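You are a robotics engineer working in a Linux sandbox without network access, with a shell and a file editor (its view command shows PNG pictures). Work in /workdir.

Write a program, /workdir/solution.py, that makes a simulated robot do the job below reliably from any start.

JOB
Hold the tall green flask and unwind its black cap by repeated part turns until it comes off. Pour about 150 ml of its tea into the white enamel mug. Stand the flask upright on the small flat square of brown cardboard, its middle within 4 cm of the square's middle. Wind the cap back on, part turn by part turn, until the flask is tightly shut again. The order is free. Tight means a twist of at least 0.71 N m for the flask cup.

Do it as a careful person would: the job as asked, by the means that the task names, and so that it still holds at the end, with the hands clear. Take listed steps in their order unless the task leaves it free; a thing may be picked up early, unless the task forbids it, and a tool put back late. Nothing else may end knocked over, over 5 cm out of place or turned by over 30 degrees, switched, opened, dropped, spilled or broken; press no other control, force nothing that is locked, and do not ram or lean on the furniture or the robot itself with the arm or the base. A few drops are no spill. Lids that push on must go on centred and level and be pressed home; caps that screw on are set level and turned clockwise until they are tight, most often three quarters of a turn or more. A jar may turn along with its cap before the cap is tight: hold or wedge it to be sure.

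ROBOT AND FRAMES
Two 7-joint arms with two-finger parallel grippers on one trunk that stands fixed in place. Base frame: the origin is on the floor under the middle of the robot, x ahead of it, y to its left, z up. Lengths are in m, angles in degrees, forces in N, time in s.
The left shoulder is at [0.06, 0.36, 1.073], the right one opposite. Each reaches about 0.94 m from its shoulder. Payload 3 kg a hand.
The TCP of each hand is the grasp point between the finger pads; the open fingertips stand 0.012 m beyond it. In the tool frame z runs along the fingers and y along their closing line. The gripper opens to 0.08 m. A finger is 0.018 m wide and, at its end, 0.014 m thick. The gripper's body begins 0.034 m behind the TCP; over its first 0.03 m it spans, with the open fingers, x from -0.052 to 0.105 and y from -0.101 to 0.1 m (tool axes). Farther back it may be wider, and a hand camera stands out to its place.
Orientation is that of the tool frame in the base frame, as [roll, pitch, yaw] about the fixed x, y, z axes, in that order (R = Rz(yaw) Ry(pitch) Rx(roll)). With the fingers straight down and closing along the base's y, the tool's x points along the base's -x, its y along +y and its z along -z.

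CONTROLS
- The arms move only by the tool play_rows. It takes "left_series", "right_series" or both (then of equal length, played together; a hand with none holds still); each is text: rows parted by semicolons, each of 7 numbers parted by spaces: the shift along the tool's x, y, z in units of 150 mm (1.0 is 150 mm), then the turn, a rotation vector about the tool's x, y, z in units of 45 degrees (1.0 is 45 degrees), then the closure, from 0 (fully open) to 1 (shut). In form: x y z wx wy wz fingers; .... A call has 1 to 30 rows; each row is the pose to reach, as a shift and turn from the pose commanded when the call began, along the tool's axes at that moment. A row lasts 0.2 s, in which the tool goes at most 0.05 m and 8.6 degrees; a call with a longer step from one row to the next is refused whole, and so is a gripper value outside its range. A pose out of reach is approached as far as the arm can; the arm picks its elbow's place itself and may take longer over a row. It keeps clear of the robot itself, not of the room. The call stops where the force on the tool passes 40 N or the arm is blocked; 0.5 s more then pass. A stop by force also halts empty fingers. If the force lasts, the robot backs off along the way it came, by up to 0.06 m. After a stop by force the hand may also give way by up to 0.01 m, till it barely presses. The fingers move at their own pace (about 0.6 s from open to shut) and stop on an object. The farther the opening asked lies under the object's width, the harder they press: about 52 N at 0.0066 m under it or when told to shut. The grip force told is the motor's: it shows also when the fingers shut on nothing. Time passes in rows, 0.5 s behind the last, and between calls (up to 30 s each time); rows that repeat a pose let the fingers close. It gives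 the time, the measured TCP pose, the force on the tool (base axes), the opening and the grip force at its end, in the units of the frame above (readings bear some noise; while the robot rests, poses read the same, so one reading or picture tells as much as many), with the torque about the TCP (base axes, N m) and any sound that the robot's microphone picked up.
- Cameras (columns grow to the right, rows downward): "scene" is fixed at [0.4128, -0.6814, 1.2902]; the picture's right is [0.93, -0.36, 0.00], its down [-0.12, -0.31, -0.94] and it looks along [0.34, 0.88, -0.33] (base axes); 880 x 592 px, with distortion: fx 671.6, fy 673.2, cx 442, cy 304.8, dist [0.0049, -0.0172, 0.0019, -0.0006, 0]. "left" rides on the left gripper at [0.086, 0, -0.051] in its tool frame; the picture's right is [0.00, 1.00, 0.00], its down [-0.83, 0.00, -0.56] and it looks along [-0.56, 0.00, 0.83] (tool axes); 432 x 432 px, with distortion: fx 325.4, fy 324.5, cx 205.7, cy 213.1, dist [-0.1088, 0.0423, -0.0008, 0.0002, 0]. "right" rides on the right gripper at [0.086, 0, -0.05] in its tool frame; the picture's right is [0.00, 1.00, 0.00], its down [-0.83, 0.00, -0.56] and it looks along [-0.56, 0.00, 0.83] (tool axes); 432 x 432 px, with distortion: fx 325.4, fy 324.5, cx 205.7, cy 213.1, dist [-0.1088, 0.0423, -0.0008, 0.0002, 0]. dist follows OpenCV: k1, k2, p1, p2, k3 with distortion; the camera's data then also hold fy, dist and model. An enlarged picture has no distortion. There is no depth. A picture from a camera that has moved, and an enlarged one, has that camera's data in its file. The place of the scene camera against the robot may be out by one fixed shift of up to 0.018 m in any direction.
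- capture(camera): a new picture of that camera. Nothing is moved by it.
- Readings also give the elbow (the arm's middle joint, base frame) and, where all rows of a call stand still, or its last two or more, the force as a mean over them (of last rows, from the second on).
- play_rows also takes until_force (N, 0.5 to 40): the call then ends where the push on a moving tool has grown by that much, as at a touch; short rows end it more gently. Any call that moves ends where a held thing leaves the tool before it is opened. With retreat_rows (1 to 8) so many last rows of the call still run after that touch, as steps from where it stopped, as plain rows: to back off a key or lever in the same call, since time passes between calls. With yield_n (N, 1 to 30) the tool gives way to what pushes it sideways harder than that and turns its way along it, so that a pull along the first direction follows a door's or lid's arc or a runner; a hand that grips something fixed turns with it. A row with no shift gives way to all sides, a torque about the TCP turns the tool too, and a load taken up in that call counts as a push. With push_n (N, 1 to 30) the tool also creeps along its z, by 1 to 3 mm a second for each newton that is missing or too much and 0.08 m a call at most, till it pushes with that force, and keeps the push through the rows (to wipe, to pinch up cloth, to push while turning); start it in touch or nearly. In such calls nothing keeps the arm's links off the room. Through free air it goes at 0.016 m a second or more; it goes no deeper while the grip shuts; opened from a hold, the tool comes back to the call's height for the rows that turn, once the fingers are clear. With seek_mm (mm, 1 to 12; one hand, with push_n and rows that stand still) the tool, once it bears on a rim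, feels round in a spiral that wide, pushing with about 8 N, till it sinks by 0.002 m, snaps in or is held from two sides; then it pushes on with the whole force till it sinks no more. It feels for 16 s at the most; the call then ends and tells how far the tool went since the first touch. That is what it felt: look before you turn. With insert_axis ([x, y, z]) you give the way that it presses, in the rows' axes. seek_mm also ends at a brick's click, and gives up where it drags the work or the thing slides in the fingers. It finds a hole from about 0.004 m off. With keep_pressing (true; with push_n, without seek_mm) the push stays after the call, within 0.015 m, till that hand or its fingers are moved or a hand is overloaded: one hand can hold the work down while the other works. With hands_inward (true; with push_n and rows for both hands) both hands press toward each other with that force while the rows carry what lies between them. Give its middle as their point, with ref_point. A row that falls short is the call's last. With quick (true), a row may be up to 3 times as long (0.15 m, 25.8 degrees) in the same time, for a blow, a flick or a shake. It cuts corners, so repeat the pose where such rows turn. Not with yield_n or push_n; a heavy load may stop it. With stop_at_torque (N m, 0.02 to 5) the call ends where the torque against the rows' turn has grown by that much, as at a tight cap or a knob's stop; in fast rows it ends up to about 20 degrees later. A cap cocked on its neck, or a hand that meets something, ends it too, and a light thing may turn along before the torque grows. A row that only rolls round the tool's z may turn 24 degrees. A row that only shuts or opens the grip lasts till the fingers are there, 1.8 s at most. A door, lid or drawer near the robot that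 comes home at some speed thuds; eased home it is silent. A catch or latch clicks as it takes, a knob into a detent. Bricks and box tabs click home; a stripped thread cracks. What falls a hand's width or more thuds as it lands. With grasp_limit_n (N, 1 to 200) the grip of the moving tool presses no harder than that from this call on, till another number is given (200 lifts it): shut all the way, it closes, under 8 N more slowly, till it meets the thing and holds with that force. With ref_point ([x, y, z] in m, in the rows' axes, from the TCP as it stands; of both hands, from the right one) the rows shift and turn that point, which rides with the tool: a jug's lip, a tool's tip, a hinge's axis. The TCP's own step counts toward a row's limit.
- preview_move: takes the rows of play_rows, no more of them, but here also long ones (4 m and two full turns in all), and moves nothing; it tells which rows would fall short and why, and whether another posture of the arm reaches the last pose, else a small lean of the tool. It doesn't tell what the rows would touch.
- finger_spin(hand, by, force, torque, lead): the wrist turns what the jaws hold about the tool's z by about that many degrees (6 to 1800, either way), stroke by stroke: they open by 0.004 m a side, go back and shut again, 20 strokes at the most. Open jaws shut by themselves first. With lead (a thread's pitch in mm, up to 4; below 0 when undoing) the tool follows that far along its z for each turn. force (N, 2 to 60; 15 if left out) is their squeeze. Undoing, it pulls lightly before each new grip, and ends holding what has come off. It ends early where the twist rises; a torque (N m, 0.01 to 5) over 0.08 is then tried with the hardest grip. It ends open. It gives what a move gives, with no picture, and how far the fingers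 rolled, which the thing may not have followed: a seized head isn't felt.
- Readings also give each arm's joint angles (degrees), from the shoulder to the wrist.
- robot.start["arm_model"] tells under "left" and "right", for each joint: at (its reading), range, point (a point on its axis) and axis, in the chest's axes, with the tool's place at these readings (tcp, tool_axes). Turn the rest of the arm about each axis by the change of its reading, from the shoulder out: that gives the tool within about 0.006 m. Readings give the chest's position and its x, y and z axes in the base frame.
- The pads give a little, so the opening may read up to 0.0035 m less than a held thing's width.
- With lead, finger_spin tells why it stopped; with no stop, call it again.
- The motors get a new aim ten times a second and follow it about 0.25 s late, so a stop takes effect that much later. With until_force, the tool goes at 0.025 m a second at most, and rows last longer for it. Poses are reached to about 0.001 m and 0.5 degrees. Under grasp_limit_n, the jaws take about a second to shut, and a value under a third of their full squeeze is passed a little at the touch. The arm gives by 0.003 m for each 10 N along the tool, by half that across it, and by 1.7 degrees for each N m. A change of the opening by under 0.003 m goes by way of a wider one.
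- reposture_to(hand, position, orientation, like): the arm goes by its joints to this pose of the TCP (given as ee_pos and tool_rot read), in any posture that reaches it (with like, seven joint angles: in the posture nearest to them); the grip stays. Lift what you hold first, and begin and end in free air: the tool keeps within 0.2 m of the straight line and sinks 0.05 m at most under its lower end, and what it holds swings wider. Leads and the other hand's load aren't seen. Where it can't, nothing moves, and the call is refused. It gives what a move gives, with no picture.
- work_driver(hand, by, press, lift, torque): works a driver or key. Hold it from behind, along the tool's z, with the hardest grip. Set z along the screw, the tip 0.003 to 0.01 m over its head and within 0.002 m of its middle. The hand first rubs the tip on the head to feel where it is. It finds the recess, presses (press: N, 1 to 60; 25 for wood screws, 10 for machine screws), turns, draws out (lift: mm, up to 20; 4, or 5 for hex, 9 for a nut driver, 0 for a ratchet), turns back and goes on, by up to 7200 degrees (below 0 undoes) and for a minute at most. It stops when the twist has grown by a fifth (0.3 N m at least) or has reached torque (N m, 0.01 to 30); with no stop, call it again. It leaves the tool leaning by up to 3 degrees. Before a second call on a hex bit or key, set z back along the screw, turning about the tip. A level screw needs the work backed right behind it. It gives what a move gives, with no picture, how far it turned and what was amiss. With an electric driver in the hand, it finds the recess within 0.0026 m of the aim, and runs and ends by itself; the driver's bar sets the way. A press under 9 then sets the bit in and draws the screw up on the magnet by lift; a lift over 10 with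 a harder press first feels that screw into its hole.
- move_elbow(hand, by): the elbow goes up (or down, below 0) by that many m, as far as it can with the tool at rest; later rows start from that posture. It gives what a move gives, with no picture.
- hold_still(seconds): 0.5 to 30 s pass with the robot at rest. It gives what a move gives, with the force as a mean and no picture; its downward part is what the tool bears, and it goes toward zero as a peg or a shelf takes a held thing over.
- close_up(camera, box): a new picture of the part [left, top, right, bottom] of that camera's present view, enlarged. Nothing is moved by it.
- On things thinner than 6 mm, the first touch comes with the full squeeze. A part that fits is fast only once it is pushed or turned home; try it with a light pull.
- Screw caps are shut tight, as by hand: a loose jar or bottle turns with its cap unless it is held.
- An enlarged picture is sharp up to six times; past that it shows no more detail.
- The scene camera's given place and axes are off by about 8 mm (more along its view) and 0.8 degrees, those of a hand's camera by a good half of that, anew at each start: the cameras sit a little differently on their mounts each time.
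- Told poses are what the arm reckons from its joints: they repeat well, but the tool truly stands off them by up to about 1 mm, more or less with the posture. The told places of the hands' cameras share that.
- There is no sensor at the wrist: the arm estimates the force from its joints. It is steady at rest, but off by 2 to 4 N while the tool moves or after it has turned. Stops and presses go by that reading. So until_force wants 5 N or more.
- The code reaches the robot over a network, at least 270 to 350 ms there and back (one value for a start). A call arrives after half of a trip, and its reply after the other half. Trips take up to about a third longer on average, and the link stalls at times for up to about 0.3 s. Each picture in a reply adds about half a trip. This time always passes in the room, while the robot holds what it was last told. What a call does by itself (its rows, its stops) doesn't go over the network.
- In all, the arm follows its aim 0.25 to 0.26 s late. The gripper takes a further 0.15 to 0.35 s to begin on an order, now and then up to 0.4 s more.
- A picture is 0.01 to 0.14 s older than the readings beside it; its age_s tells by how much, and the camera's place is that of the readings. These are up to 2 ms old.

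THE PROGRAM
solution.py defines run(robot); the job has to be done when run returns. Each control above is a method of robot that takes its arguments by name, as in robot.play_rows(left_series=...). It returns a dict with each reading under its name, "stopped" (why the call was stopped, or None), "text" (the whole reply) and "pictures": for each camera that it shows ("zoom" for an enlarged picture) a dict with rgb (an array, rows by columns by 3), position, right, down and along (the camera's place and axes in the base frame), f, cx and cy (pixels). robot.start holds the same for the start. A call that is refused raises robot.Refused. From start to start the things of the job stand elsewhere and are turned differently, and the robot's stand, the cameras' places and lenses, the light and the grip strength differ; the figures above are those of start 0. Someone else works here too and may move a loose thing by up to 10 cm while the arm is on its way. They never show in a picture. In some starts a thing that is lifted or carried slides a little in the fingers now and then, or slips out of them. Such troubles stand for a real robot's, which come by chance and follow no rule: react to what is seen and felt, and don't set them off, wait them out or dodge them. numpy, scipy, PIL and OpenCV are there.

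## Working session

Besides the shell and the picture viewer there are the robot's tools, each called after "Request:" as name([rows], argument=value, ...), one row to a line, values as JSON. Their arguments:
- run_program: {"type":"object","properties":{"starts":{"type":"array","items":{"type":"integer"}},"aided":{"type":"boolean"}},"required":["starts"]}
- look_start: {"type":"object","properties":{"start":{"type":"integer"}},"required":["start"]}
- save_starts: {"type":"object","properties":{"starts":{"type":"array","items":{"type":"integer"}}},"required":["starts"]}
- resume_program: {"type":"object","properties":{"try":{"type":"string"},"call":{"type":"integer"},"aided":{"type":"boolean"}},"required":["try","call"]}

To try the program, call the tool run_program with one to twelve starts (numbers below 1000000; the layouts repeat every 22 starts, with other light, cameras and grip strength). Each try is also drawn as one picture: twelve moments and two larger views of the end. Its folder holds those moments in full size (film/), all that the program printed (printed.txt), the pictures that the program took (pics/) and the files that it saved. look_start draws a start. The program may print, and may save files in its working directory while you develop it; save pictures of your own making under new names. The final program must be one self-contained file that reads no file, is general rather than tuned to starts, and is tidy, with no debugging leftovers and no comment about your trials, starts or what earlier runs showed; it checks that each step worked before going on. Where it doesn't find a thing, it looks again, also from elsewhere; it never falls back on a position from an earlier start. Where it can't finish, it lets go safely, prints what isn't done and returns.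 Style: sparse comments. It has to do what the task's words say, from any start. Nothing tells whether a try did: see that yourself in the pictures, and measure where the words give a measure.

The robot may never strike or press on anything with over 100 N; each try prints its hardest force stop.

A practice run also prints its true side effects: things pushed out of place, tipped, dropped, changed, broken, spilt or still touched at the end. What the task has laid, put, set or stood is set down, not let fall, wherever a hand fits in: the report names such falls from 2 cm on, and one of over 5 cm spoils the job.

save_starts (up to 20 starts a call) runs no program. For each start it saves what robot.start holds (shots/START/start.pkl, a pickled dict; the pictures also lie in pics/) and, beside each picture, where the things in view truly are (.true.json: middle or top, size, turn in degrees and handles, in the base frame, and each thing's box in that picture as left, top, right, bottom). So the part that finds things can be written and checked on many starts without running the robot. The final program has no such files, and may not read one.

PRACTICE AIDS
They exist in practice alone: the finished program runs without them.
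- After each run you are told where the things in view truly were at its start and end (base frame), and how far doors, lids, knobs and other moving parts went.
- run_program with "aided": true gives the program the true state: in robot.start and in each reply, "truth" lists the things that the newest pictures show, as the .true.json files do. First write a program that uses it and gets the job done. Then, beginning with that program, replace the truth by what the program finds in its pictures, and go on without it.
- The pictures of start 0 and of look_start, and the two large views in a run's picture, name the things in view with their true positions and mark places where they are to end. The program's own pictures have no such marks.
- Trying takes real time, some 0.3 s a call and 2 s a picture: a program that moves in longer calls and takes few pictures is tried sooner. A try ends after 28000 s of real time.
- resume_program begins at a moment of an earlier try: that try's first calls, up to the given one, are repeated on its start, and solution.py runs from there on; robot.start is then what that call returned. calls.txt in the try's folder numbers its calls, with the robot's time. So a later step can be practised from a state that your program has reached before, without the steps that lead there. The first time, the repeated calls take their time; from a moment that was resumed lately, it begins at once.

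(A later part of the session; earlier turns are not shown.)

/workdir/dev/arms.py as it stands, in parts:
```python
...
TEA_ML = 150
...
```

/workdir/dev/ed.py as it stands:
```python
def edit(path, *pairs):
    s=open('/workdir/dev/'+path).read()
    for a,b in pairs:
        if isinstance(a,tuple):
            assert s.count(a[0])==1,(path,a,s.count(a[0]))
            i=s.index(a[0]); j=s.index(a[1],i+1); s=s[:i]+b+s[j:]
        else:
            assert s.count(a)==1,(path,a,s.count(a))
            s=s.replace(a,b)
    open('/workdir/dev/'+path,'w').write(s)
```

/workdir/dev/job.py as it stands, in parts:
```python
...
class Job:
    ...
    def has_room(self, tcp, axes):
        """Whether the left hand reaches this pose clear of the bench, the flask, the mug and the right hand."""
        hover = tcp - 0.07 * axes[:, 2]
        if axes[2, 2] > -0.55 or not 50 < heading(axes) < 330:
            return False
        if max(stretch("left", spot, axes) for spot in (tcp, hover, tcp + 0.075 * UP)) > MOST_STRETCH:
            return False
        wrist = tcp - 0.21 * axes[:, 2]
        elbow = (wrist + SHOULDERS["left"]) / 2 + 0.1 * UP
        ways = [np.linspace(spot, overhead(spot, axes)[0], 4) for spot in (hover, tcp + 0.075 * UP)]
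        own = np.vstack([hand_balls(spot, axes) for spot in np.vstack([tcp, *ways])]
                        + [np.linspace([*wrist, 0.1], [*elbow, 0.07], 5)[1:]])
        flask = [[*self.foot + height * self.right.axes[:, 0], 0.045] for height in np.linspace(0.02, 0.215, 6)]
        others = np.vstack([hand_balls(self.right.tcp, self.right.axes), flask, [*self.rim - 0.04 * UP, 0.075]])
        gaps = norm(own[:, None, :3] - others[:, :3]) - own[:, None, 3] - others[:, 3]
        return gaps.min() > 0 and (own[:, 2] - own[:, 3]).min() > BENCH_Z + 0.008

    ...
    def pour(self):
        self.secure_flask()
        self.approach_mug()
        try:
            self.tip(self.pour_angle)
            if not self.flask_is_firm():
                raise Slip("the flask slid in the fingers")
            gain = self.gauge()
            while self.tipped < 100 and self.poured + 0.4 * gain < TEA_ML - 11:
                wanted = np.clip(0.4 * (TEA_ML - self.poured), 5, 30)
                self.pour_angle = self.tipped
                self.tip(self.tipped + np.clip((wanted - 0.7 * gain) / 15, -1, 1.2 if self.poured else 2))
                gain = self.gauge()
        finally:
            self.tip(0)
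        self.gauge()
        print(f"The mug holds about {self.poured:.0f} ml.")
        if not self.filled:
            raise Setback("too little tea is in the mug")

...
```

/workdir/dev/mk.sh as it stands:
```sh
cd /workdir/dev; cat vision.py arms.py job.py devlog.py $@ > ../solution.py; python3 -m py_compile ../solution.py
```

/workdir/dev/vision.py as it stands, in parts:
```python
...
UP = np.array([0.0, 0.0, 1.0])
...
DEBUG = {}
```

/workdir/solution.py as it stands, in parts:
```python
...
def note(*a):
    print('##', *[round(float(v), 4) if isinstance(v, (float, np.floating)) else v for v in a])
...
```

View /workdir/runs/030_start44/film.png

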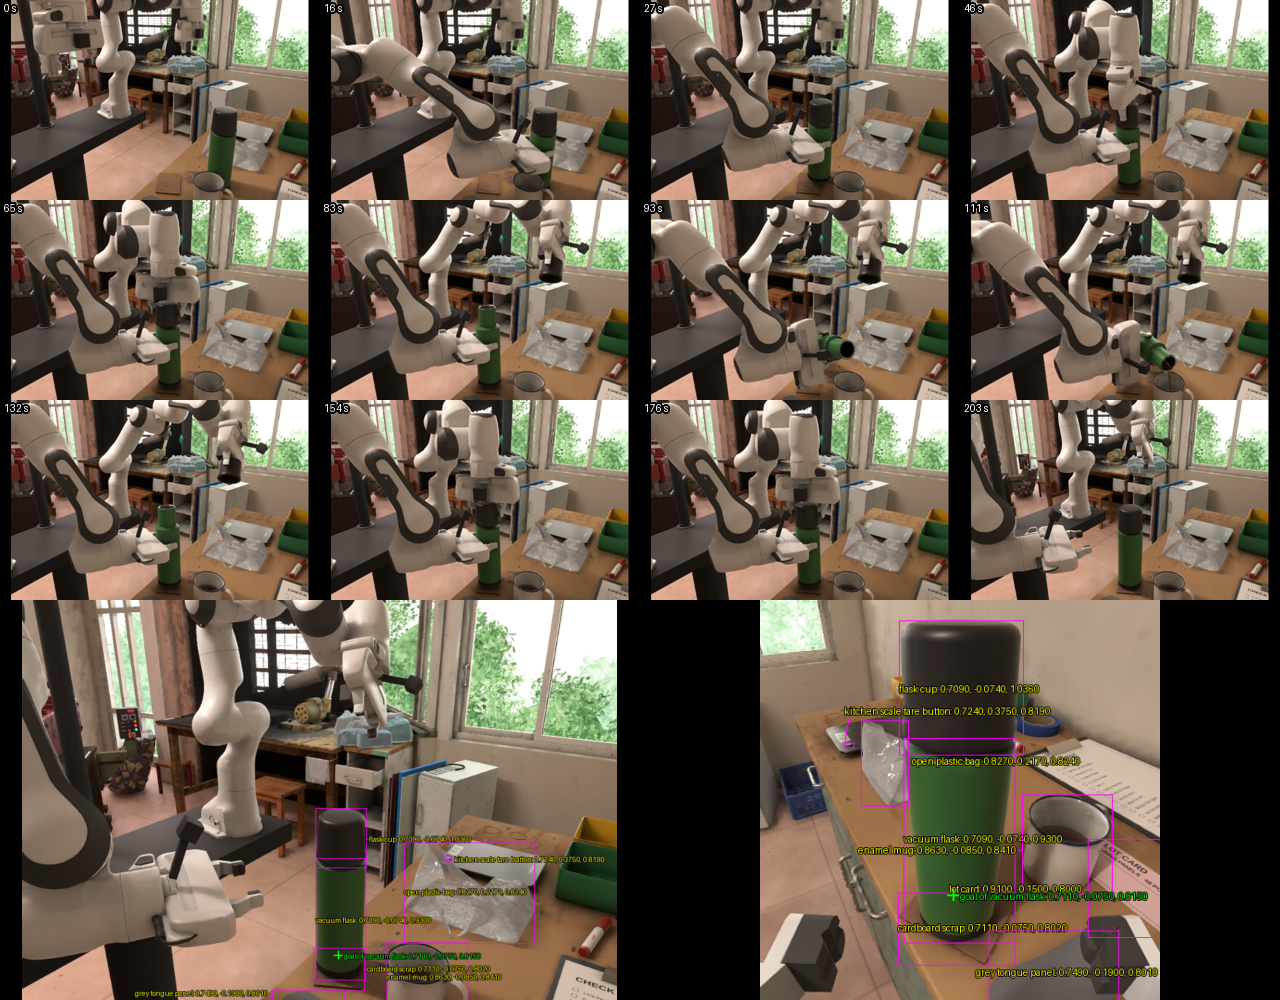

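```bash
cd /workdir/dev; cat t18.py; python3 t18.py 030; python3 t18.py 027; for s in 55 46 63 47; do grep '## tea' ../runs/030_start$s/printed.txt | cut -c8- | tr '\n' '|'; echo; done
```

```text
from ld import *
import sys
for d in sum([sorted(glob.glob(f'../runs/{r}_*')) for r in sys.argv[1:]],[]):
    out=[];t0=None
    for l in open(d+'/printed.txt'):
        m=re.search(r' R t([\d.]+) (\[.*?\]) (\[.*?\])',l)
        if m:
            R=Rotation.from_euler('xyz',eval(m[3]),degrees=True).as_matrix(); ang=np.degrees(np.arccos(R[2,0])); t=float(m[1])
        m=re.match(r'## tea ([\d.]+) (\S+)',l)
        if m and m[2]!='0.0':
            t0=t0 or t; out.append('%s/%.1f:%s'%(m[1],ang,m[2])); t1=t
    if out: print(os.path.basename(d),' '.join(out),'dt %.1f'%((t1-t0)/max(len(out),1)))
030_start44 84.0/83.8:5 85.2/85.4:25 86.3/86.3:66 86.3/86.4:93 86.6/86.5:108 87.0/87.2:123 87.1/87.2:140 0/0.6:152 dt 1.7
030_start45 84.0/84.4:15 85.2/84.9:44 85.8/86.0:69 86.7/86.6:96 86.9/86.6:123 86.4/86.6:135 0/0.7:147 dt 1.7
030_start46 84.0/84.3:17 85.2/85.2:27 86.4/86.2:54 87.1/87.3:91 87.0/87.0:123 86.3/86.3:130 86.4/86.4:130 87.0/87.0:137 0/0.6:142 dt 1.6
030_start47 84.0/83.8:12 85.2/85.4:29 86.4/86.2:66 86.7/86.9:98 86.6/86.6:123 86.2/86.2:130 86.4/86.2:130 86.9/86.9:130 87.4/87.6:142 0/0.8:157 dt 1.7
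030_start48 84.0/84.3:20 85.1/85.0:39 86.2/86.1:71 86.7/86.7:103 86.5/86.7:123 86.3/86.0:132 86.3/86.3:132 86.8/86.8:137 0/0.4:152 dt 1.6
030_start55 84.0/84.0:17 85.2/85.2:39 86.2/86.4:74 86.6/86.7:118 85.6/85.6:130 85.5/85.4:137 0/0.6:135 dt 1.7
030_start63 84.0/84.0:5 85.2/85.4:34 85.8/85.9:66 86.3/85.9:91 86.8/87.1:118 86.4/86.5:132 86.2/86.0:140 0/0.5:142 dt 1.8
030_start64 84.0/84.1:5 85.2/85.0:32 85.9/86.3:66 86.3/86.2:96 86.4/86.3:113 86.6/86.6:123 86.9/86.9:140 0/0.5:152 dt 1.6
027_start19 84.0/83.8:10 85.2/85.5:34 86.1/86.1:64 86.7/86.4:88 87.2/87.1:110 87.2/87.4:127 87.0/87.1:145 0/0.2:154 dt 1.7
027_start22 84.0/84.2:15 85.2/84.8:42 85.9/86.2:76 86.3/86.1:103 86.3/86.3:120 86.3/86.4:130 86.4/86.4:140 0/0.8:154 dt 1.7
027_start23 84.0/84.0:20 85.1/85.3:49 85.7/85.3:83 85.9/86.2:103 86.2/86.2:123 86.0/86.2:137 0/0.5:150 dt 1.6
027_start28 84.0/84.2:15 85.2/85.1:51 85.5/85.4:69 86.7/86.9:91 87.2/87.2:115 87.0/86.9:140 0/0.5:147 dt 1.8
027_start33 84.0/84.4:5 85.2/84.9:32 85.9/86.3:56 86.8/86.4:86 87.1/87.5:103 87.6/87.5:130 0/0.9:145 dt 1.6
027_start38 84.0/84.1:5 85.2/85.1:27 86.2/86.3:54 86.9/87.0:88 87.0/87.0:110 87.0/87.0:123 87.1/86.9:130 87.3/87.4:140 0/0.4:152 dt 1.7
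027_start39 84.0/84.4:12 85.2/84.9:34 86.2/86.0:71 86.5/86.7:98 86.6/86.7:120 86.4/86.3:132 86.2/86.4:135 86.5/86.5:140 0/0.7:152 dt 1.7
027_start4 84.0/83.7:5 85.2/85.4:17 86.4/86.4:54 86.7/86.7:83 87.1/87.4:100 87.6/87.3:123 87.3/87.3:140 0/0.7:147 dt 1.7
66.0 0.0 0.0|68.0 0.0 0.0|70.0 0.0 0.0|72.0 0.0 0.0|74.0 0.0 0.0|76.0 0.0 0.0|78.0 0.0 0.0|80.0 0.0 0.0|82.0 0.0 0.03|84.0 17 0.53|85.2 39 0.54|86.2 74 0.52|86.6 118 0.69|85.6 130 0.75|85.5 137 0.36|0 135 0.35|
66.0 0.0 0.0|68.0 0.0 0.0|70.0 0.0 0.0|72.0 0.0 0.0|74.0 0.0 0.0|76.0 0.0 0.0|78.0 0.0 0.0|80.0 0.0 0.0|82.0 0.0 0.01|84.0 17 0.28|85.2 27 0.47|86.4 54 0.46|87.1 91 0.6|87.0 123 0.56|86.3 130 0.65|86.4 130 0.63|87.0 137 0.49|0 142 0.36|
66.0 0.0 0.05|68.0 0.0 0.06|70.0 0.0 0.05|72.0 0.0 0.06|74.0 0.0 0.06|76.0 0.0 0.06|78.0 0.0 0.06|80.0 0.0 0.06|82.0 0.0 0.08|84.0 5 0.36|85.2 34 0.5|85.8 66 0.56|86.3 91 0.68|86.8 118 0.51|86.4 132 0.67|86.2 140 0.59|0 142 0.35|
66.0 0.0 0.0|68.0 0.0 0.0|70.0 0.0 0.0|72.0 0.0 0.0|74.0 0.0 0.0|76.0 0.0 0.0|78.0 0.0 0.0|80.0 0.0 0.0|82.0 0.0 0.07|84.0 12 0.4|85.2 29 0.42|86.4 66 0.48|86.7 98 0.64|86.6 123 0.75|86.2 130 0.77|86.4 130 0.77|86.9 130 0.79|87.4 142 0.8|0 157 0.39|/workdir/dev/t18.py:8: RuntimeWarning: invalid value encountered in arccos
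  R=Rotation.from_euler('xyz',eval(m[3]),degrees=True).as_matrix(); ang=np.degrees(np.arccos(R[2,0])); t=float(m[1])
/workdir/dev/t18.py:8: RuntimeWarning: invalid value encountered in arccos
  R=Rotation.from_euler('xyz',eval(m[3]),degrees=True).as_matrix(); ang=np.degrees(np.arccos(R[2,0])); t=float(m[1])
```

```bash
cd /workdir/dev; for s in 44 45 46 47 48 55 63 64; do echo $s; grep -E '## flask|STEP uncap' ../runs/030_start$s/printed.txt | sed -E 's/np.float64\(([0-9.-]{1,4})[0-9]*\)/\1/g; s/array//g; s/  +/ /g' | cut -c4-130 | head -6; done; ls ../runs/030_start44
```

```text
44
STEP uncap [0.83 0.01 0.8 ] [ 0.852 -0.078 0.879] [ 0.708 -0.072 0.804]
flask 0 (([0.8478, 0.0164, 0.8 ]), ([-0., 0., 1.])) (([-0.2, 0.9]), 0.97)
flask 1 (([0.8446, 0.0148, 0.8 ]), ([-0., 0., 1.])) (([-0.3, 0.7]), 0.95)
flask 2 (([0.8429, 0.0137, 0.8 ]), ([-0., 0., 1.])) (([-0.3, 0.8]), 0.91)
45
STEP uncap [ 0.63 -0.11 0.8 ] [ 0.794 -0.136 0.879] [ 0.852 -0.018 0.804]
flask 0 (([ 0.6369, -0.107 , 0.8 ]), ([-0., 0., 1.])) (([-0.4, -0.1]), 1.0)
flask 1 (([ 0.6341, -0.1108, 0.8 ]), ([-0., 0., 1.])) (([-0.2, -0.1]), 1.0)
flask 2 (([ 0.6329, -0.113 , 0.8 ]), ([-0., 0., 1.])) (([-0.3, -0.2]), 1.0)
46
STEP uncap [ 0.84 -0.03 0.8 ] [ 0.8 -0.138 0.879] [ 0.664 -0.104 0.804]
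flask 0 (([ 0.8395, -0.0187, 0.8 ]), ([ 0., -0., 1.])) (([0.6, 0.8]), 0.97)
flask 1 (([ 0.8379, -0.0237, 0.8 ]), ([ 0., -0., 1.])) (([ 0. , -0.3]), 0.93)
flask 2 (([ 0.8374, -0.0254, 0.8 ]), ([ 0., -0., 1.])) (([ 0.3, -0. ]), 0.97)
flask 1 (([ 0.6834, -0.0895, 0.8 ]), ([ 0., -0., 1.])) (([0.4, 0.3]), 1.0)
flask 2 (([ 0.6834, -0.0901, 0.8 ]), ([ 0., -0., 1.])) (([0.4, 0.2]), 0.95)
47
STEP uncap [0.86 0.02 0.8 ] [ 0.846 -0.136 0.879] [ 0.692 -0.078 0.804]
flask 0 (([0.8581, 0.0172, 0.8 ]), ([0., 0., 1.])) (([0.4, 0.5]), 1.0)
flask 1 (([0.8565, 0.0155, 0.8 ]), ([-0., 0., 1.])) (([-0.4, -0.5]), 1.0)
flask 2 (([0.8555, 0.0146, 0.8 ]), ([-0., 0., 1.])) (([-0.2, -0.2]), 0.95)
48
STEP uncap [0.77 0. 0.8 ] [ 0.746 -0.136 0.879] [ 0.592 -0.116 0.804]
flask 0 (([0.7772, 0.0001, 0.8 ]), ([ 0., -0., 1.])) (([ 0.3, -0.2]), 1.0)
flask 1 (([ 0.7757, -0.004 , 0.8 ]), ([ 0., -0., 1.])) (([ 0. , -0.8]), 0.95)
flask 2 (([ 0.7753, -0.0051, 0.8 ]), ([ 0., -0., 1.])) (([ 0.1, -0.4]), 0.93)
55
STEP uncap [ 0.56 -0.5 0.8 ] [ 0.468 -0.586 0.879] [ 0.444 -0.39 0.804]
flask 0 (([ 0.5636, -0.4992, 0.8 ]), ([ 0., -0., 1.])) (([0.4, 0. ]), 1.0)
flask 1 (([ 0.5598, -0.5004, 0.8 ]), ([ 0., -0., 1.])) (([0.2, 0.1]), 1.0)
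flask 2 (([ 0.5582, -0.5007, 0.8 ]), ([ 0., -0., 1.])) (([ 0.1, -0.1]), 0.95)
STEP uncap [ 0.5582 -0.5007 0.8 ] [ 0.468 -0.586 0.879] [ 0.444 -0.39 0.804]
flask 1 (([ 0.5324, -0.4965, 0.8 ]), ([ 0., -0., 1.])) (([ 0.1, -0. ]), 1.0)
63
STEP uncap [ 0.6 -0.13 0.8 ] [ 0.748 -0.14 0.879] [0.694 0.008 0.804]
flask 0 (([ 0.6125, -0.1278, 0.8 ]), ([-0., 0., 1.])) (([-0.6, -0.1]), 1.0)
flask 1 (([ 0.6093, -0.132 , 0.8 ]), ([-0., 0., 1.])) (([-0. , 0.3]), 1.0)
flask 2 (([ 0.608 , -0.1339, 0.8 ]), ([-0., 0., 1.])) (([-0.3, -0.1]), 1.0)
64
STEP uncap [ 0.59 -0.46 0.8 ] [ 0.508 -0.554 0.879] [ 0.454 -0.412 0.804]
flask 0 (([ 0.5814, -0.4617, 0.8 ]), ([ 0., -0., 1.])) (([1.3, 0.4]), 0.97)
flask 1 (([ 0.5765, -0.4647, 0.8 ]), ([-0., -0., 1.])) (([-0.1, -0.1]), 0.93)
flask 2 (([ 0.5745, -0.4658, 0.8 ]), ([ 0., -0., 1.])) (([0.6, 0.1]), 0.95)
calls.txt
film
film.png
pics
printed.txt
solution.py
```

```bash
cd /workdir/dev; python3 - <<'E'
from ed import edit
edit('job.py',("self.poured + 0.4 * gain < TEA_ML - 11:","self.poured + 0.6 * min(gain, 15) < TEA_ML - 7:"),
("[*self.rim - 0.04 * UP, 0.075]","[*self.rim - 0.04 * UP, 0.066]"))
E
cat > fin.py <<'E'
import re
s=''.join(open('/workdir/dev/'+f).read() for f in ('vision.py','arms.py','job.py'))
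s='\n'.join(l for l in s.split('\n') if not re.match(r'\s*(note\(|DEBUG)',l))
s=re.sub(r'\n{4,}','\n\n\n',s)
assert 'DEBUG' not in s and 'note(' not in s
open('/workdir/solution.py','w').write(s.rstrip()+'\n')
compile(s,'solution.py','exec')
print(len(s.split('\n')), max(map(len,s.split('\n'))))
E
python3 fin.py; python3 -m pyflakes ../solution.py 2>&1 | head; sh mk.sh
```

```text
1164 117
python3.13: No module named pyflakes
```

Request:
run_program(starts=[1001,5237,20411,77002,130555,250013,333338,471119,600600,712345,845210,999001], aided=true)

```text
start 1001: the program ran to its end; ended at 94 s after 40 calls; force stops 0; side effects: none; picture: runs/031_start1001/film.png
truly, at the start (base frame, m): vacuum flask middle [0.557, -0.5, 0.926], turned 99.0 degrees; enamel mug middle [0.48, -0.599, 0.841], turned -45.0 degrees; cardboard scrap middle [0.448, -0.393, 0.802], turned 156.0 degrees; flask cup middle [0.557, -0.5, 1.032], turned 99.0 degrees; grey tongue panel middle [0.325, -0.593, 0.801], its own corners [[0.357, -0.662, 0.801], [0.393, -0.625, 0.801], [0.307, -0.528, 0.801], [0.26, -0.576, 0.801]], 100% lying open
truly, at the end (base frame, m): vacuum flask middle [0.557, -0.5, 0.926], turned 99.0 degrees; enamel mug middle [0.48, -0.599, 0.841], turned -45.0 degrees; cardboard scrap middle [0.448, -0.393, 0.802], turned 156.0 degrees; flask cup middle [0.557, -0.5, 1.032], turned 99.0 degrees

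start 5237: the program ran to its end; ended at 223 s after 144 calls; force stops 0; side effects: none; picture: runs/031_start5237/film.png
truly, at the start (base frame, m): vacuum flask middle [0.633, -0.114, 0.926], turned 175.0 degrees; enamel mug middle [0.813, -0.135, 0.841], turned 0.0 degrees; cardboard scrap middle [0.858, -0.018, 0.802], turned 8.0 degrees; flask cup middle [0.633, -0.114, 1.032], turned 175.0 degrees
truly, at the end (base frame, m): vacuum flask middle [0.855, -0.025, 0.93], turned 174.0 degrees; enamel mug middle [0.813, -0.135, 0.841], turned 0.0 degrees; cardboard scrap middle [0.858, -0.018, 0.802], turned 8.0 degrees; flask cup middle [0.855, -0.025, 1.036], turned -143.0 degrees; lot card middle [0.86, -0.2, 0.8], turned -90.0 degrees; grey tongue panel middle [0.699, -0.24, 0.801], its own corners [[0.77, -0.266, 0.801], [0.77, -0.214, 0.801], [0.641, -0.206, 0.801], [0.641, -0.274, 0.801]], 100% lying open; grey tongue panel middle [0.7, -0.335, 0.801], its own corners [[0.772, -0.354, 0.801], [0.767, -0.302, 0.801], [0.638, -0.308, 0.801], [0.645, -0.375, 0.801]], 100% lying open; rubber stamp middle [0.98, -0.245, 0.839], turned -90.0 degrees; open plastic bag middle [0.777, 0.167, 0.824]; grey tongue panel middle [0.7, -0.43, 0.801], its own corners [[0.774, -0.441, 0.801], [0.763, -0.39, 0.801], [0.635, -0.41, 0.801], [0.649, -0.475, 0.801]], 100% lying open; ink pad middle [0.96, -0.36, 0.808], turned 0.0 degrees; kitchen scale middle [0.76, 0.38, 0.809], turned -90.0 degrees; clipboard middle [1.07, -0.04, 0.809], turned 0.0 degrees; middle top drawer middle [0.784, 0.04, 0.664], slid to 0.0 (shut 0.0, open 0.33); right top drawer middle [0.785, -0.38, 0.664], slid to 0.0 (shut 0.0, open 0.33); marker pen middle [1.0, 0.2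, 0.809], turned 80.0 degrees
truly, parts that move: right top drawer slides from 0 (shut) to 330 (open) mm: 0 at the start, 0 to 0 on the way, 0 at the end; middle top drawer slides from 0 (shut) to 330 (open) mm: 0 at the start, 0 to 0 on the way, 0 at the end; kitchen scale tare button slides from 0 (shut) to 2 (open) mm: -0 at the start, -0 to -0 on the way, -0 at the end

start 20411: the program ran to its end; ended at 217 s after 140 calls; force stops 0; side effects: none; picture: runs/031_start20411/film.png
truly, at the start (base frame, m): vacuum flask middle [0.661, -0.12, 0.926], turned 168.0 degrees; enamel mug middle [0.813, -0.135, 0.841], turned 0.0 degrees; cardboard scrap middle [0.87, 0.007, 0.802], turned 171.0 degrees; flask cup middle [0.661, -0.12, 1.032], turned 168.0 degrees; grey tongue panel middle [0.7, -0.335, 0.801], its own corners [[0.772, -0.354, 0.801], [0.767, -0.302, 0.801], [0.638, -0.308, 0.801], [0.645, -0.375, 0.801]], 100% lying open; grey tongue panel middle [0.7, -0.43, 0.801], its own corners [[0.774, -0.441, 0.801], [0.763, -0.39, 0.801], [0.635, -0.41, 0.801], [0.649, -0.475, 0.801]], 100% lying open
truly, at the end (base frame, m): vacuum flask middle [0.87, 0.001, 0.93], turned 157.0 degrees; enamel mug middle [0.813, -0.135, 0.841], turned 0.0 degrees; cardboard scrap middle [0.87, 0.007, 0.802], turned 171.0 degrees; flask cup middle [0.87, 0.001, 1.036], turned -156.0 degrees; lot card middle [0.86, -0.2, 0.8], turned -90.0 degrees; grey tongue panel middle [0.699, -0.24, 0.801], its own corners [[0.77, -0.266, 0.801], [0.77, -0.214, 0.801], [0.641, -0.206, 0.801], [0.641, -0.274, 0.801]], 100% lying open; rubber stamp middle [0.98, -0.245, 0.839], turned -90.0 degrees; grey tongue panel middle [0.7, -0.335, 0.801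], its own corners [[0.772, -0.354, 0.801], [0.767, -0.302, 0.801], [0.638, -0.308, 0.801], [0.645, -0.375, 0.801]], 100% lying open; open plastic bag middle [0.777, 0.167, 0.824]; kitchen scale tare button middle [0.674, 0.325, 0.819], slid to -0.0 (shut 0.0, open 0.002); kitchen scale middle [0.76, 0.38, 0.809], turned -90.0 degrees; clipboard middle [1.07, -0.04, 0.809], turned 0.0 degrees; ink pad middle [0.96, -0.36, 0.808], turned 0.0 degrees; grey tongue panel middle [0.7, -0.43, 0.801], its own corners [[0.774, -0.441, 0.801], [0.763, -0.39, 0.801], [0.635, -0.41, 0.801], [0.649, -0.475, 0.801]], 100% lying open; marker pen middle [1.0, 0.2, 0.809], turned 80.0 degrees; green tray middle [1.04, 0.39, 0.835], turned 0.0 degrees
truly, parts that move: right top drawer slides from 0 (shut) to 330 (open) mm: 0 at the start, 0 to 0 on the way, 0 at the end; middle top drawer slides from 0 (shut) to 330 (open) mm: 0 at the start, 0 to 0 on the way, 0 at the end; kitchen scale tare button slides from 0 (shut) to 2 (open) mm: -0 at the start, -0 to -0 on the way, -0 at the end

start 77002: the program ran to its end; ended at 207 s after 133 calls; force stops 0; side effects: none; picture: runs/031_start77002/film.png
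truly, at the start (base frame, m): vacuum flask middle [0.837, -0.026, 0.926], turned -177.0 degrees; enamel mug middle [0.813, -0.135, 0.841], turned 0.0 degrees; cardboard scrap middle [0.665, -0.103, 0.802], turned 130.0 degrees; grey tongue panel middle [0.7, -0.335, 0.801], its own corners [[0.772, -0.354, 0.801], [0.767, -0.302, 0.801], [0.638, -0.308, 0.801], [0.645, -0.375, 0.801]], 100% lying open; flask cup middle [0.837, -0.026, 1.032], turned -177.0 degrees; grey tongue panel middle [0.699, -0.24, 0.801], its own corners [[0.77, -0.266, 0.801], [0.77, -0.214, 0.801], [0.641, -0.206, 0.801], [0.641, -0.274, 0.801]], 100% lying open; grey tongue panel middle [0.7, -0.43, 0.801], its own corners [[0.774, -0.441, 0.801], [0.763, -0.39, 0.801], [0.635, -0.41, 0.801], [0.649, -0.475, 0.801]], 100% lying open
truly, at the end (base frame, m): vacuum flask middle [0.667, -0.11, 0.93], turned -174.0 degrees; enamel mug middle [0.813, -0.135, 0.841], turned 0.0 degrees; cardboard scrap middle [0.669, -0.104, 0.802], turned 130.0 degrees; flask cup middle [0.667, -0.11, 1.036], turned -132.0 degrees; grey tongue panel middle [0.699, -0.24, 0.801], its own corners [[0.77, -0.266, 0.801], [0.77, -0.214, 0.801], [0.641, -0.206, 0.801], [0.641, -0.274, 0.801]], 100% lying open; grey tongue panel middle [0.7, -0.335, 0.801], its own corners [[0.772, -0.354, 0.801], [0.767, -0.302, 0.801], [0.638, -0.308, 0.801], [0.645, -0.375, 0.801]], 100% lying open; grey tongue panel middle [0.7, -0.43, 0.801], its own corners [[0.774, -0.441, 0.801], [0.763, -0.39, 0.801], [0.635, -0.41, 0.801], [0.649, -0.475, 0.801]], 100% lying open; lot card middle [0.86, -0.2, 0.8], turned -90.0 degrees; kitchen scale tare button middle [0.674, 0.325, 0.819], slid to -0.0 (shut 0.0, open 0.002);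 open plastic bag middle [0.777, 0.167, 0.824]; right top drawer middle [0.785, -0.38, 0.664], slid to 0.0 (shut 0.0, open 0.33); rubber stamp middle [0.98, -0.245, 0.839], turned -90.0 degrees; ink pad middle [0.96, -0.36, 0.808], turned 0.0 degrees
truly, parts that move: middle top drawer slides from 0 (shut) to 330 (open) mm: 0 at the start, 0 to 0 on the way, 0 at the end; right top drawer slides from 0 (shut) to 330 (open) mm: 0 at the start, 0 to 0 on the way, 0 at the end; kitchen scale tare button slides from 0 (shut) to 2 (open) mm: -0 at the start, -0 to -0 on the way, -0 at the end

start 130555: the program ran to its end; ended at 264 s after 159 calls; force stops 1, the hardest at 40 N; side effects: none; picture: runs/031_start130555/film.png
truly, at the start (base frame, m): vacuum flask middle [0.735, -0.023, 0.926], turned 74.0 degrees; enamel mug middle [0.763, -0.135, 0.841], turned 0.0 degrees; cardboard scrap middle [0.612, -0.034, 0.802], turned 88.0 degrees; flask cup middle [0.735, -0.023, 1.032], turned 73.0 degrees; open plastic bag middle [0.727, 0.167, 0.824]; kitchen scale tare button middle [0.624, 0.325, 0.819], slid to -0.0 (shut 0.0, open 0.002)
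truly, at the end (base frame, m): vacuum flask middle [0.615, -0.037, 0.93], turned 93.0 degrees; enamel mug middle [0.763, -0.135, 0.841], turned 0.0 degrees; cardboard scrap middle [0.611, -0.031, 0.802], turned 89.0 degrees; flask cup middle [0.615, -0.037, 1.036], turned 168.0 degrees; grey tongue panel middle [0.649, -0.24, 0.801], its own corners [[0.72, -0.266, 0.801], [0.72, -0.214, 0.801], [0.591, -0.206, 0.801], [0.591, -0.274, 0.801]], 100% lying open; grey tongue panel middle [0.65, -0.335, 0.801], its own corners [[0.722, -0.354, 0.801], [0.717, -0.302, 0.801], [0.588, -0.308, 0.801], [0.595, -0.375, 0.801]], 100% lying open; lot card middle [0.81, -0.2, 0.8], turned -90.0 degrees; grey tongue panel middle [0.65, -0.43, 0.801], its own corners [[0.724, -0.441, 0.801], [0.713, -0.39, 0.801], [0.585, -0.41, 0.801], [0.599, -0.475, 0.801]], 100% lying open; kitchen scale tare button middle [0.624, 0.325, 0.819], slid to -0.0 (shut 0.0, open 0.002); open plastic bag middle [0.727, 0.167, 0.824]; right top drawer middle [0.735, -0.38, 0.664], slid to 0.0 (shut 0.0, open 0.33); middle top drawer middle [0.734, 0.04, 0.664], slid to 0.0 (shut 0.0, open 0.33)
truly, parts that move: kitchen scale tare button slides from 0 (shut) to 2 (open) mm: -0 at the start, -0 to -0 on the way, -0 at the end; middle top drawer slides from 0 (shut) to 330 (open) mm: 0 at the start, 0 to 0 on the way, 0 at the end; right top drawer slides from 0 (shut) to 330 (open) mm: 0 at the start, 0 to 0 on the way, 0 at the end

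start 250013: the program ran to its end; ended at 203 s after 131 calls; force stops 0; side effects: none; picture: runs/031_start250013/film.png
truly, at the start (base frame, m): vacuum flask middle [0.749, -0.032, 0.926], turned -79.0 degrees; enamel mug middle [0.763, -0.185, 0.841], turned 0.0 degrees; cardboard scrap middle [0.624, -0.145, 0.802], turned 42.0 degrees; flask cup middle [0.749, -0.032, 1.032], turned -80.0 degrees; open plastic bag middle [0.727, 0.117, 0.824]; kitchen scale tare button middle [0.624, 0.275, 0.819], slid to -0.0 (shut 0.0, open 0.002); kitchen scale middle [0.71, 0.33, 0.809], turned -90.0 degrees
truly, at the end (base frame, m): vacuum flask middle [0.625, -0.14, 0.93], turned -81.0 degrees; enamel mug middle [0.763, -0.185, 0.841], turned 0.0 degrees; cardboard scrap middle [0.632, -0.153, 0.802], turned 42.0 degrees; flask cup middle [0.625, -0.14, 1.036], turned -25.0 degrees; grey tongue panel middle [0.649, -0.29, 0.801], its own corners [[0.72, -0.316, 0.801], [0.72, -0.264, 0.801], [0.591, -0.256, 0.801], [0.591, -0.324, 0.801]], 100% lying open; grey tongue panel middle [0.65, -0.385, 0.801], its own corners [[0.722, -0.404, 0.801], [0.717, -0.352, 0.801], [0.588, -0.358, 0.801], [0.595, -0.425, 0.801]], 100% lying open; grey tongue panel middle [0.65, -0.48, 0.801], its own corners [[0.724, -0.491, 0.801], [0.713, -0.44, 0.801], [0.585, -0.46, 0.801], [0.599, -0.525, 0.801]], 100% lying open; lot card middle [0.81, -0.25, 0.8], turned -90.0 degrees; kitchen scale tare button middle [0.624, 0.275, 0.819], slid to -0.0 (shut 0.0, open 0.002); open plastic bag middle [0.727, 0.117, 0.824]; right top drawer middle [0.735, -0.43, 0.664], slid to 0.0 (shut 0.0, open 0.33); kitchen scale middle [0.71, 0.33, 0.809], turned -90.0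 degrees
truly, parts that move: kitchen scale tare button slides from 0 (shut) to 2 (open) mm: -0 at the start, -0 to -0 on the way, -0 at the end; middle top drawer slides from 0 (shut) to 330 (open) mm: 0 at the start, 0 to 0 on the way, 0 at the end; right top drawer slides from 0 (shut) to 330 (open) mm: 0 at the start, 0 to 0 on the way, 0 at the end

start 333338: the program ran to its end; ended at 205 s after 135 calls; force stops 0; side effects: none; picture: runs/031_start333338/film.png
truly, at the start (base frame, m): vacuum flask middle [0.881, -0.02, 0.926], turned -69.0 degrees; enamel mug middle [0.813, -0.135, 0.841], turned 0.0 degrees; cardboard scrap middle [0.711, -0.002, 0.802], turned 74.0 degrees; kitchen scale tare button middle [0.674, 0.325, 0.819], slid to -0.0 (shut 0.0, open 0.002)
truly, at the end (base frame, m): vacuum flask middle [0.715, -0.009, 0.93], turned -65.0 degrees; enamel mug middle [0.813, -0.135, 0.841], turned 0.0 degrees; cardboard scrap middle [0.714, -0.001, 0.802], turned 73.0 degrees; flask cup middle [0.715, -0.009, 1.036], turned -16.0 degrees; grey tongue panel middle [0.699, -0.24, 0.801], its own corners [[0.77, -0.266, 0.801], [0.77, -0.214, 0.801], [0.641, -0.206, 0.801], [0.641, -0.274, 0.801]], 100% lying open; grey tongue panel middle [0.7, -0.335, 0.801], its own corners [[0.772, -0.354, 0.801], [0.767, -0.302, 0.801], [0.638, -0.308, 0.801], [0.645, -0.375, 0.801]], 100% lying open; lot card middle [0.86, -0.2, 0.8], turned -90.0 degrees; grey tongue panel middle [0.7, -0.43, 0.801], its own corners [[0.774, -0.441, 0.801], [0.763, -0.39, 0.801], [0.635, -0.41, 0.801], [0.649, -0.475, 0.801]], 100% lying open; kitchen scale tare button middle [0.674, 0.325, 0.819], slid to -0.0 (shut 0.0, open 0.002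); open plastic bag middle [0.777, 0.167, 0.824]; rubber stamp middle [0.98, -0.245, 0.839], turned -90.0 degrees; middle top drawer middle [0.784, 0.04, 0.664], slid to 0.0 (shut 0.0, open 0.33); kitchen scale middle [0.76, 0.38, 0.809], turned -90.0 degrees; right top drawer middle [0.785, -0.38, 0.664], slid to 0.0 (shut 0.0, open 0.33); ink pad middle [0.96, -0.36, 0.808], turned 0.0 degrees
truly, parts that move: kitchen scale tare button slides from 0 (shut) to 2 (open) mm: -0 at the start, -0 to -0 on the way, -0 at the end; middle top drawer slides from 0 (shut) to 330 (open) mm: 0 at the start, 0 to 0 on the way, 0 at the end; right top drawer slides from 0 (shut) to 330 (open) mm: 0 at the start, 0 to 0 on the way, 0 at the end

start 471119: the program ran to its end; ended at 208 s after 135 calls; force stops 0; side effects: none; picture: runs/031_start471119/film.png
truly, at the start (base frame, m): vacuum flask middle [0.557, -0.501, 0.926], turned 99.0 degrees; enamel mug middle [0.479, -0.599, 0.841], turned -45.0 degrees; cardboard scrap middle [0.448, -0.393, 0.802], turned 156.0 degrees; flask cup middle [0.557, -0.501, 1.032], turned 99.0 degrees
truly, at the end (base frame, m): vacuum flask middle [0.446, -0.399, 0.93], turned 133.0 degrees; enamel mug middle [0.479, -0.599, 0.841], turned -45.0 degrees; cardboard scrap middle [0.45, -0.394, 0.802], turned 155.0 degrees; flask cup middle [0.446, -0.399, 1.036], turned -179.0 degrees; grey tongue panel middle [0.325, -0.594, 0.801], its own corners [[0.356, -0.662, 0.801], [0.393, -0.625, 0.801], [0.307, -0.528, 0.801], [0.26, -0.576, 0.801]], 100% lying open; grey tongue panel middle [0.258, -0.661, 0.801], its own corners [[0.296, -0.725, 0.801], [0.329, -0.685, 0.801], [0.233, -0.598, 0.801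], [0.191, -0.65, 0.801]], 100% lying open; lot card middle [0.467, -0.679, 0.8], turned -135.0 degrees; grey tongue panel middle [0.19, -0.728, 0.801], its own corners [[0.235, -0.788, 0.801], [0.264, -0.745, 0.801], [0.159, -0.668, 0.801], [0.123, -0.724, 0.801]], 100% lying open; open plastic bag middle [0.667, -0.361, 0.824]; ink pad middle [0.424, -0.863, 0.808], turned -45.0 degrees; middle top drawer middle [0.583, -0.456, 0.664], slid to 0.0 (shut 0.0, open 0.33); right top drawer middle [0.286, -0.753, 0.664], slid to 0.0 (shut 0.0, open 0.33)
truly, parts that move: middle top drawer slides from 0 (shut) to 330 (open) mm: 0 at the start, 0 to 0 on the way, 0 at the end; kitchen scale tare button slides from 0 (shut) to 2 (open) mm: -0 at the start, -0 to -0 on the way, -0 at the end; right top drawer slides from 0 (shut) to 330 (open) mm: 0 at the start, 0 to 0 on the way, 0 at the end

start 600600: the program ran to its end; ended at 193 s after 125 calls; force stops 0; side effects: none; picture: runs/031_start600600/film.png
truly, at the start (base frame, m): vacuum flask middle [0.843, 0.012, 0.926], turned -85.0 degrees; enamel mug middle [0.863, -0.085, 0.841], turned 0.0 degrees; cardboard scrap middle [0.708, -0.076, 0.802], turned -62.0 degrees; flask cup middle [0.843, 0.012, 1.032], turned -85.0 degrees; grey tongue panel middle [0.749, -0.19, 0.801], its own corners [[0.82, -0.216, 0.801], [0.82, -0.164, 0.801], [0.691, -0.156, 0.801], [0.691, -0.224, 0.801]], 100% lying open; grey tongue panel middle [0.75, -0.285, 0.801], its own corners [[0.822, -0.304, 0.801], [0.817, -0.252, 0.801], [0.688, -0.258, 0.801], [0.695, -0.325, 0.801]], 100% lying open
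truly, at the end (base frame, m): vacuum flask middle [0.709, -0.086, 0.93], turned -98.0 degrees; enamel mug middle [0.863, -0.085, 0.841], turned 0.0 degrees; cardboard scrap middle [0.709, -0.076, 0.802], turned -62.0 degrees; flask cup middle [0.709, -0.086, 1.036], turned -50.0 degrees; grey tongue panel middle [0.749, -0.19, 0.801], its own corners [[0.82, -0.216, 0.801], [0.82, -0.164, 0.801], [0.691, -0.156, 0.801], [0.691, -0.224, 0.801]], 100% lying open; grey tongue panel middle [0.75, -0.285, 0.801], its own corners [[0.822, -0.304, 0.801], [0.817, -0.252, 0.801], [0.688, -0.258, 0.801], [0.695, -0.325, 0.801]], 100% lying open; grey tongue panel middle [0.75, -0.38, 0.801], its own corners [[0.824, -0.391, 0.801], [0.813, -0.34, 0.801], [0.685, -0.36, 0.801], [0.699, -0.425, 0.801]], 100% lying open; lot card middle [0.91, -0.15, 0.8], turned -90.0 degrees; open plastic bag middle [0.827, 0.217, 0.824]; right top drawer middle [0.835, -0.33, 0.664], slid to 0.0 (shut 0.0, open 0.33); kitchen scale tare button middle [0.724, 0.375, 0.819], slid to -0.0 (shut 0.0, open 0.002); rubber stamp middle [1.03, -0.195, 0.839], turned -90.0 degrees; ink pad middle [1.01, -0.31, 0.808], turned 0.0 degrees
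truly, parts that move: middle top drawer slides from 0 (shut) to 330 (open) mm: 0 at the start, 0 to 0 on the way, 0 at the end; right top drawer slides from 0 (shut) to 330 (open) mm: 0 at the start, 0 to 0 on the way, 0 at the end; kitchen scale tare button slides from 0 (shut) to 2 (open) mm: -0 at the start, -0 to -0 on the way, -0 at the end

start 712345: the program ran to its end; ended at 226 s after 141 calls; force stops 0; side effects: none; picture: runs/031_start712345/film.png
truly, at the start (base frame, m): vacuum flask middle [0.735, -0.023, 0.926], turned 74.0 degrees; enamel mug middle [0.763, -0.135, 0.841], turned 0.0 degrees; cardboard scrap middle [0.612, -0.034, 0.802], turned 88.0 degrees; flask cup middle [0.735, -0.023, 1.032], turned 73.0 degrees; kitchen scale tare button middle [0.624, 0.325, 0.819], slid to -0.0 (shut 0.0, open 0.002); open plastic bag middle [0.727, 0.167, 0.824]; grey tongue panel middle [0.649, -0.24, 0.801], its own corners [[0.72, -0.266, 0.801], [0.72, -0.214, 0.801], [0.591, -0.206, 0.801], [0.591, -0.274, 0.801]], 100% lying open; kitchen scale middle [0.71, 0.38, 0.809], turned -90.0 degrees; grey tongue panel middle [0.65, -0.335, 0.801], its own corners [[0.722, -0.354, 0.801], [0.717, -0.302, 0.801], [0.588, -0.308, 0.801], [0.595, -0.375, 0.801]], 100% lying open
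truly, at the end (base frame, m): vacuum flask middle [0.611, -0.034, 0.93], turned 80.0 degrees; enamel mug middle [0.763, -0.135, 0.841], turned 0.0 degrees; cardboard scrap middle [0.615, -0.036, 0.802], turned 89.0 degrees; flask cup middle [0.611, -0.034, 1.036], turned 127.0 degrees; grey tongue panel middle [0.649, -0.24, 0.801], its own corners [[0.72, -0.266, 0.801], [0.72, -0.214, 0.801], [0.591, -0.206, 0.801], [0.591, -0.274, 0.801]], 100% lying open; grey tongue panel middle [0.65, -0.335, 0.801], its own corners [[0.722, -0.354, 0.801], [0.717, -0.302, 0.801], [0.588, -0.308, 0.801], [0.595, -0.375, 0.801]], 100% lying open; lot card middle [0.81, -0.2, 0.8], turned -90.0 degrees; grey tongue panel middle [0.65, -0.43, 0.801], its own corners [[0.724, -0.441, 0.801], [0.713, -0.39, 0.801], [0.585, -0.41, 0.801], [0.599, -0.475, 0.801]], 100% lying open; kitchen scale tare button middle [0.624, 0.325, 0.819], slid to -0.0 (shut 0.0, open 0.002); open plastic bag middle [0.727, 0.167, 0.824]; rubber stamp middle [0.93, -0.245, 0.839], turned -90.0 degrees; middle top drawer middle [0.734, 0.04, 0.664], slid to 0.0 (shut 0.0, open 0.33); right top drawer middle [0.735, -0.38, 0.664], slid to 0.0 (shut 0.0, open 0.33)
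truly, parts that move: kitchen scale tare button slides from 0 (shut) to 2 (open) mm: -0 at the start, -0 to -0 on the way, -0 at the end; middle top drawer slides from 0 (shut) to 330 (open) mm: 0 at the start, 0 to 0 on the way, 0 at the end; right top drawer slides from 0 (shut) to 330 (open) mm: 0 at the start, 0 to 0 on the way, 0 at the end

start 845210: the program ran to its end; ended at 202 s after 127 calls; force stops 0; side effects: none; picture: runs/031_start845210/film.png
truly, at the start (base frame, m): vacuum flask middle [0.777, -0.134, 0.926], turned 77.0 degrees; enamel mug middle [0.763, -0.235, 0.841], turned 0.0 degrees; cardboard scrap middle [0.628, -0.139, 0.802], turned -139.0 degrees; flask cup middle [0.777, -0.134, 1.032], turned 76.0 degrees; grey tongue panel middle [0.649, -0.34, 0.801], its own corners [[0.72, -0.366, 0.801], [0.72, -0.314, 0.801], [0.591, -0.306, 0.801], [0.591, -0.374, 0.801]], 100% lying open; kitchen scale tare button middle [0.624, 0.225, 0.819], slid to -0.0 (shut 0.0, open 0.002); grey tongue panel middle [0.65, -0.435, 0.801], its own corners [[0.722, -0.454, 0.801], [0.717, -0.402, 0.801], [0.588, -0.408, 0.801], [0.595, -0.475, 0.801]], 100% lying open; open plastic bag middle [0.727, 0.067, 0.824]
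truly, at the end (base frame, m): vacuum flask middle [0.633, -0.143, 0.93], turned 82.0 degrees; enamel mug middle [0.763, -0.235, 0.841], turned 0.0 degrees; cardboard scrap middle [0.634, -0.142, 0.802], turned -140.0 degrees; flask cup middle [0.633, -0.143, 1.036], turned 129.0 degrees; grey tongue panel middle [0.649, -0.34, 0.801], its own corners [[0.72, -0.366, 0.801], [0.72, -0.314, 0.801], [0.591, -0.306, 0.801], [0.591, -0.374, 0.801]], 100% lying open; grey tongue panel middle [0.65, -0.435, 0.801], its own corners [[0.722, -0.454, 0.801], [0.717, -0.402, 0.801], [0.588, -0.408, 0.801], [0.595, -0.475, 0.801]], 100% lying open; lot card middle [0.81, -0.3, 0.8], turned -90.0 degrees; grey tongue panel middle [0.65, -0.53, 0.801], its own corners [[0.724, -0.541, 0.801], [0.713, -0.49, 0.801], [0.585, -0.51, 0.801], [0.599, -0.575, 0.801]], 100% lying open; kitchen scale tare button middle [0.624, 0.225, 0.819], slid to -0.0 (shut 0.0, open 0.002); open plastic bag middle [0.727, 0.067, 0.824]; kitchen scale middle [0.71, 0.28, 0.809], turned -90.0 degrees; middle top drawer middle [0.734, -0.06, 0.664], slid to 0.0 (shut 0.0, open 0.33)
truly, parts that move: kitchen scale tare button slides from 0 (shut) to 2 (open) mm: -0 at the start, -0 to -0 on the way, -0 at the end; middle top drawer slides from 0 (shut) to 330 (open) mm: 0 at the start, 0 to 0 on the way, 0 at the end; right top drawer slides from 0 (shut) to 330 (open) mm: 0 at the start, 0 to 0 on the way, 0 at the end

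start 999001: the program ran to its end; ended at 213 s after 137 calls; force stops 0; side effects: none; picture: runs/031_start999001/film.png
truly, at the start (base frame, m): vacuum flask middle [0.854, 0.015, 0.926], turned -96.0 degrees; enamel mug middle [0.863, -0.135, 0.841], turned 0.0 degrees; cardboard scrap middle [0.695, -0.079, 0.802], turned 151.0 degrees; flask cup middle [0.854, 0.015, 1.032], turned -96.0 degrees; grey tongue panel middle [0.749, -0.24, 0.801], its own corners [[0.82, -0.266, 0.801], [0.82, -0.214, 0.801], [0.691, -0.206, 0.801], [0.691, -0.274, 0.801]], 100% lying open; grey tongue panel middle [0.75, -0.335, 0.801], its own corners [[0.822, -0.354, 0.801], [0.817, -0.302, 0.801], [0.688, -0.308, 0.801], [0.695, -0.375, 0.801]], 100% lying open
truly, at the end (base frame, m): vacuum flask middle [0.695, -0.081, 0.93], turned -96.0 degrees; enamel mug middle [0.863, -0.135, 0.841], turned 0.0 degrees; cardboard scrap middle [0.702, -0.083, 0.802], turned 151.0 degrees; flask cup middle [0.695, -0.081, 1.036], turned -49.0 degrees; grey tongue panel middle [0.749, -0.24, 0.801], its own corners [[0.82, -0.266, 0.801], [0.82, -0.214, 0.801], [0.691, -0.206, 0.801], [0.691, -0.274, 0.801]], 100% lying open; grey tongue panel middle [0.75, -0.335, 0.801], its own corners [[0.822, -0.354, 0.801], [0.817, -0.302, 0.801], [0.688, -0.308, 0.801], [0.695, -0.375, 0.801]], 100% lying open; lot card middle [0.91, -0.2, 0.8], turned -90.0 degrees; kitchen scale tare button middle [0.724, 0.325, 0.819], slid to -0.0 (shut 0.0, open 0.002); open plastic bag middle [0.827, 0.167, 0.824]; right top drawer middle [0.835, -0.38, 0.664], slid to 0.0 (shut 0.0, open 0.33); rubber stamp middle [1.03, -0.245, 0.839], turned -90.0 degrees
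truly, parts that move: middle top drawer slides from 0 (shut) to 330 (open) mm: 0 at the start, 0 to 0 on the way, 0 at the end; right top drawer slides from 0 (shut) to 330 (open) mm: 0 at the start, 0 to 0 on the way, 0 at the end; kitchen scale tare button slides from 0 (shut) to 2 (open) mm: -0 at the start, -0 to -0 on the way, -0 at the end
```

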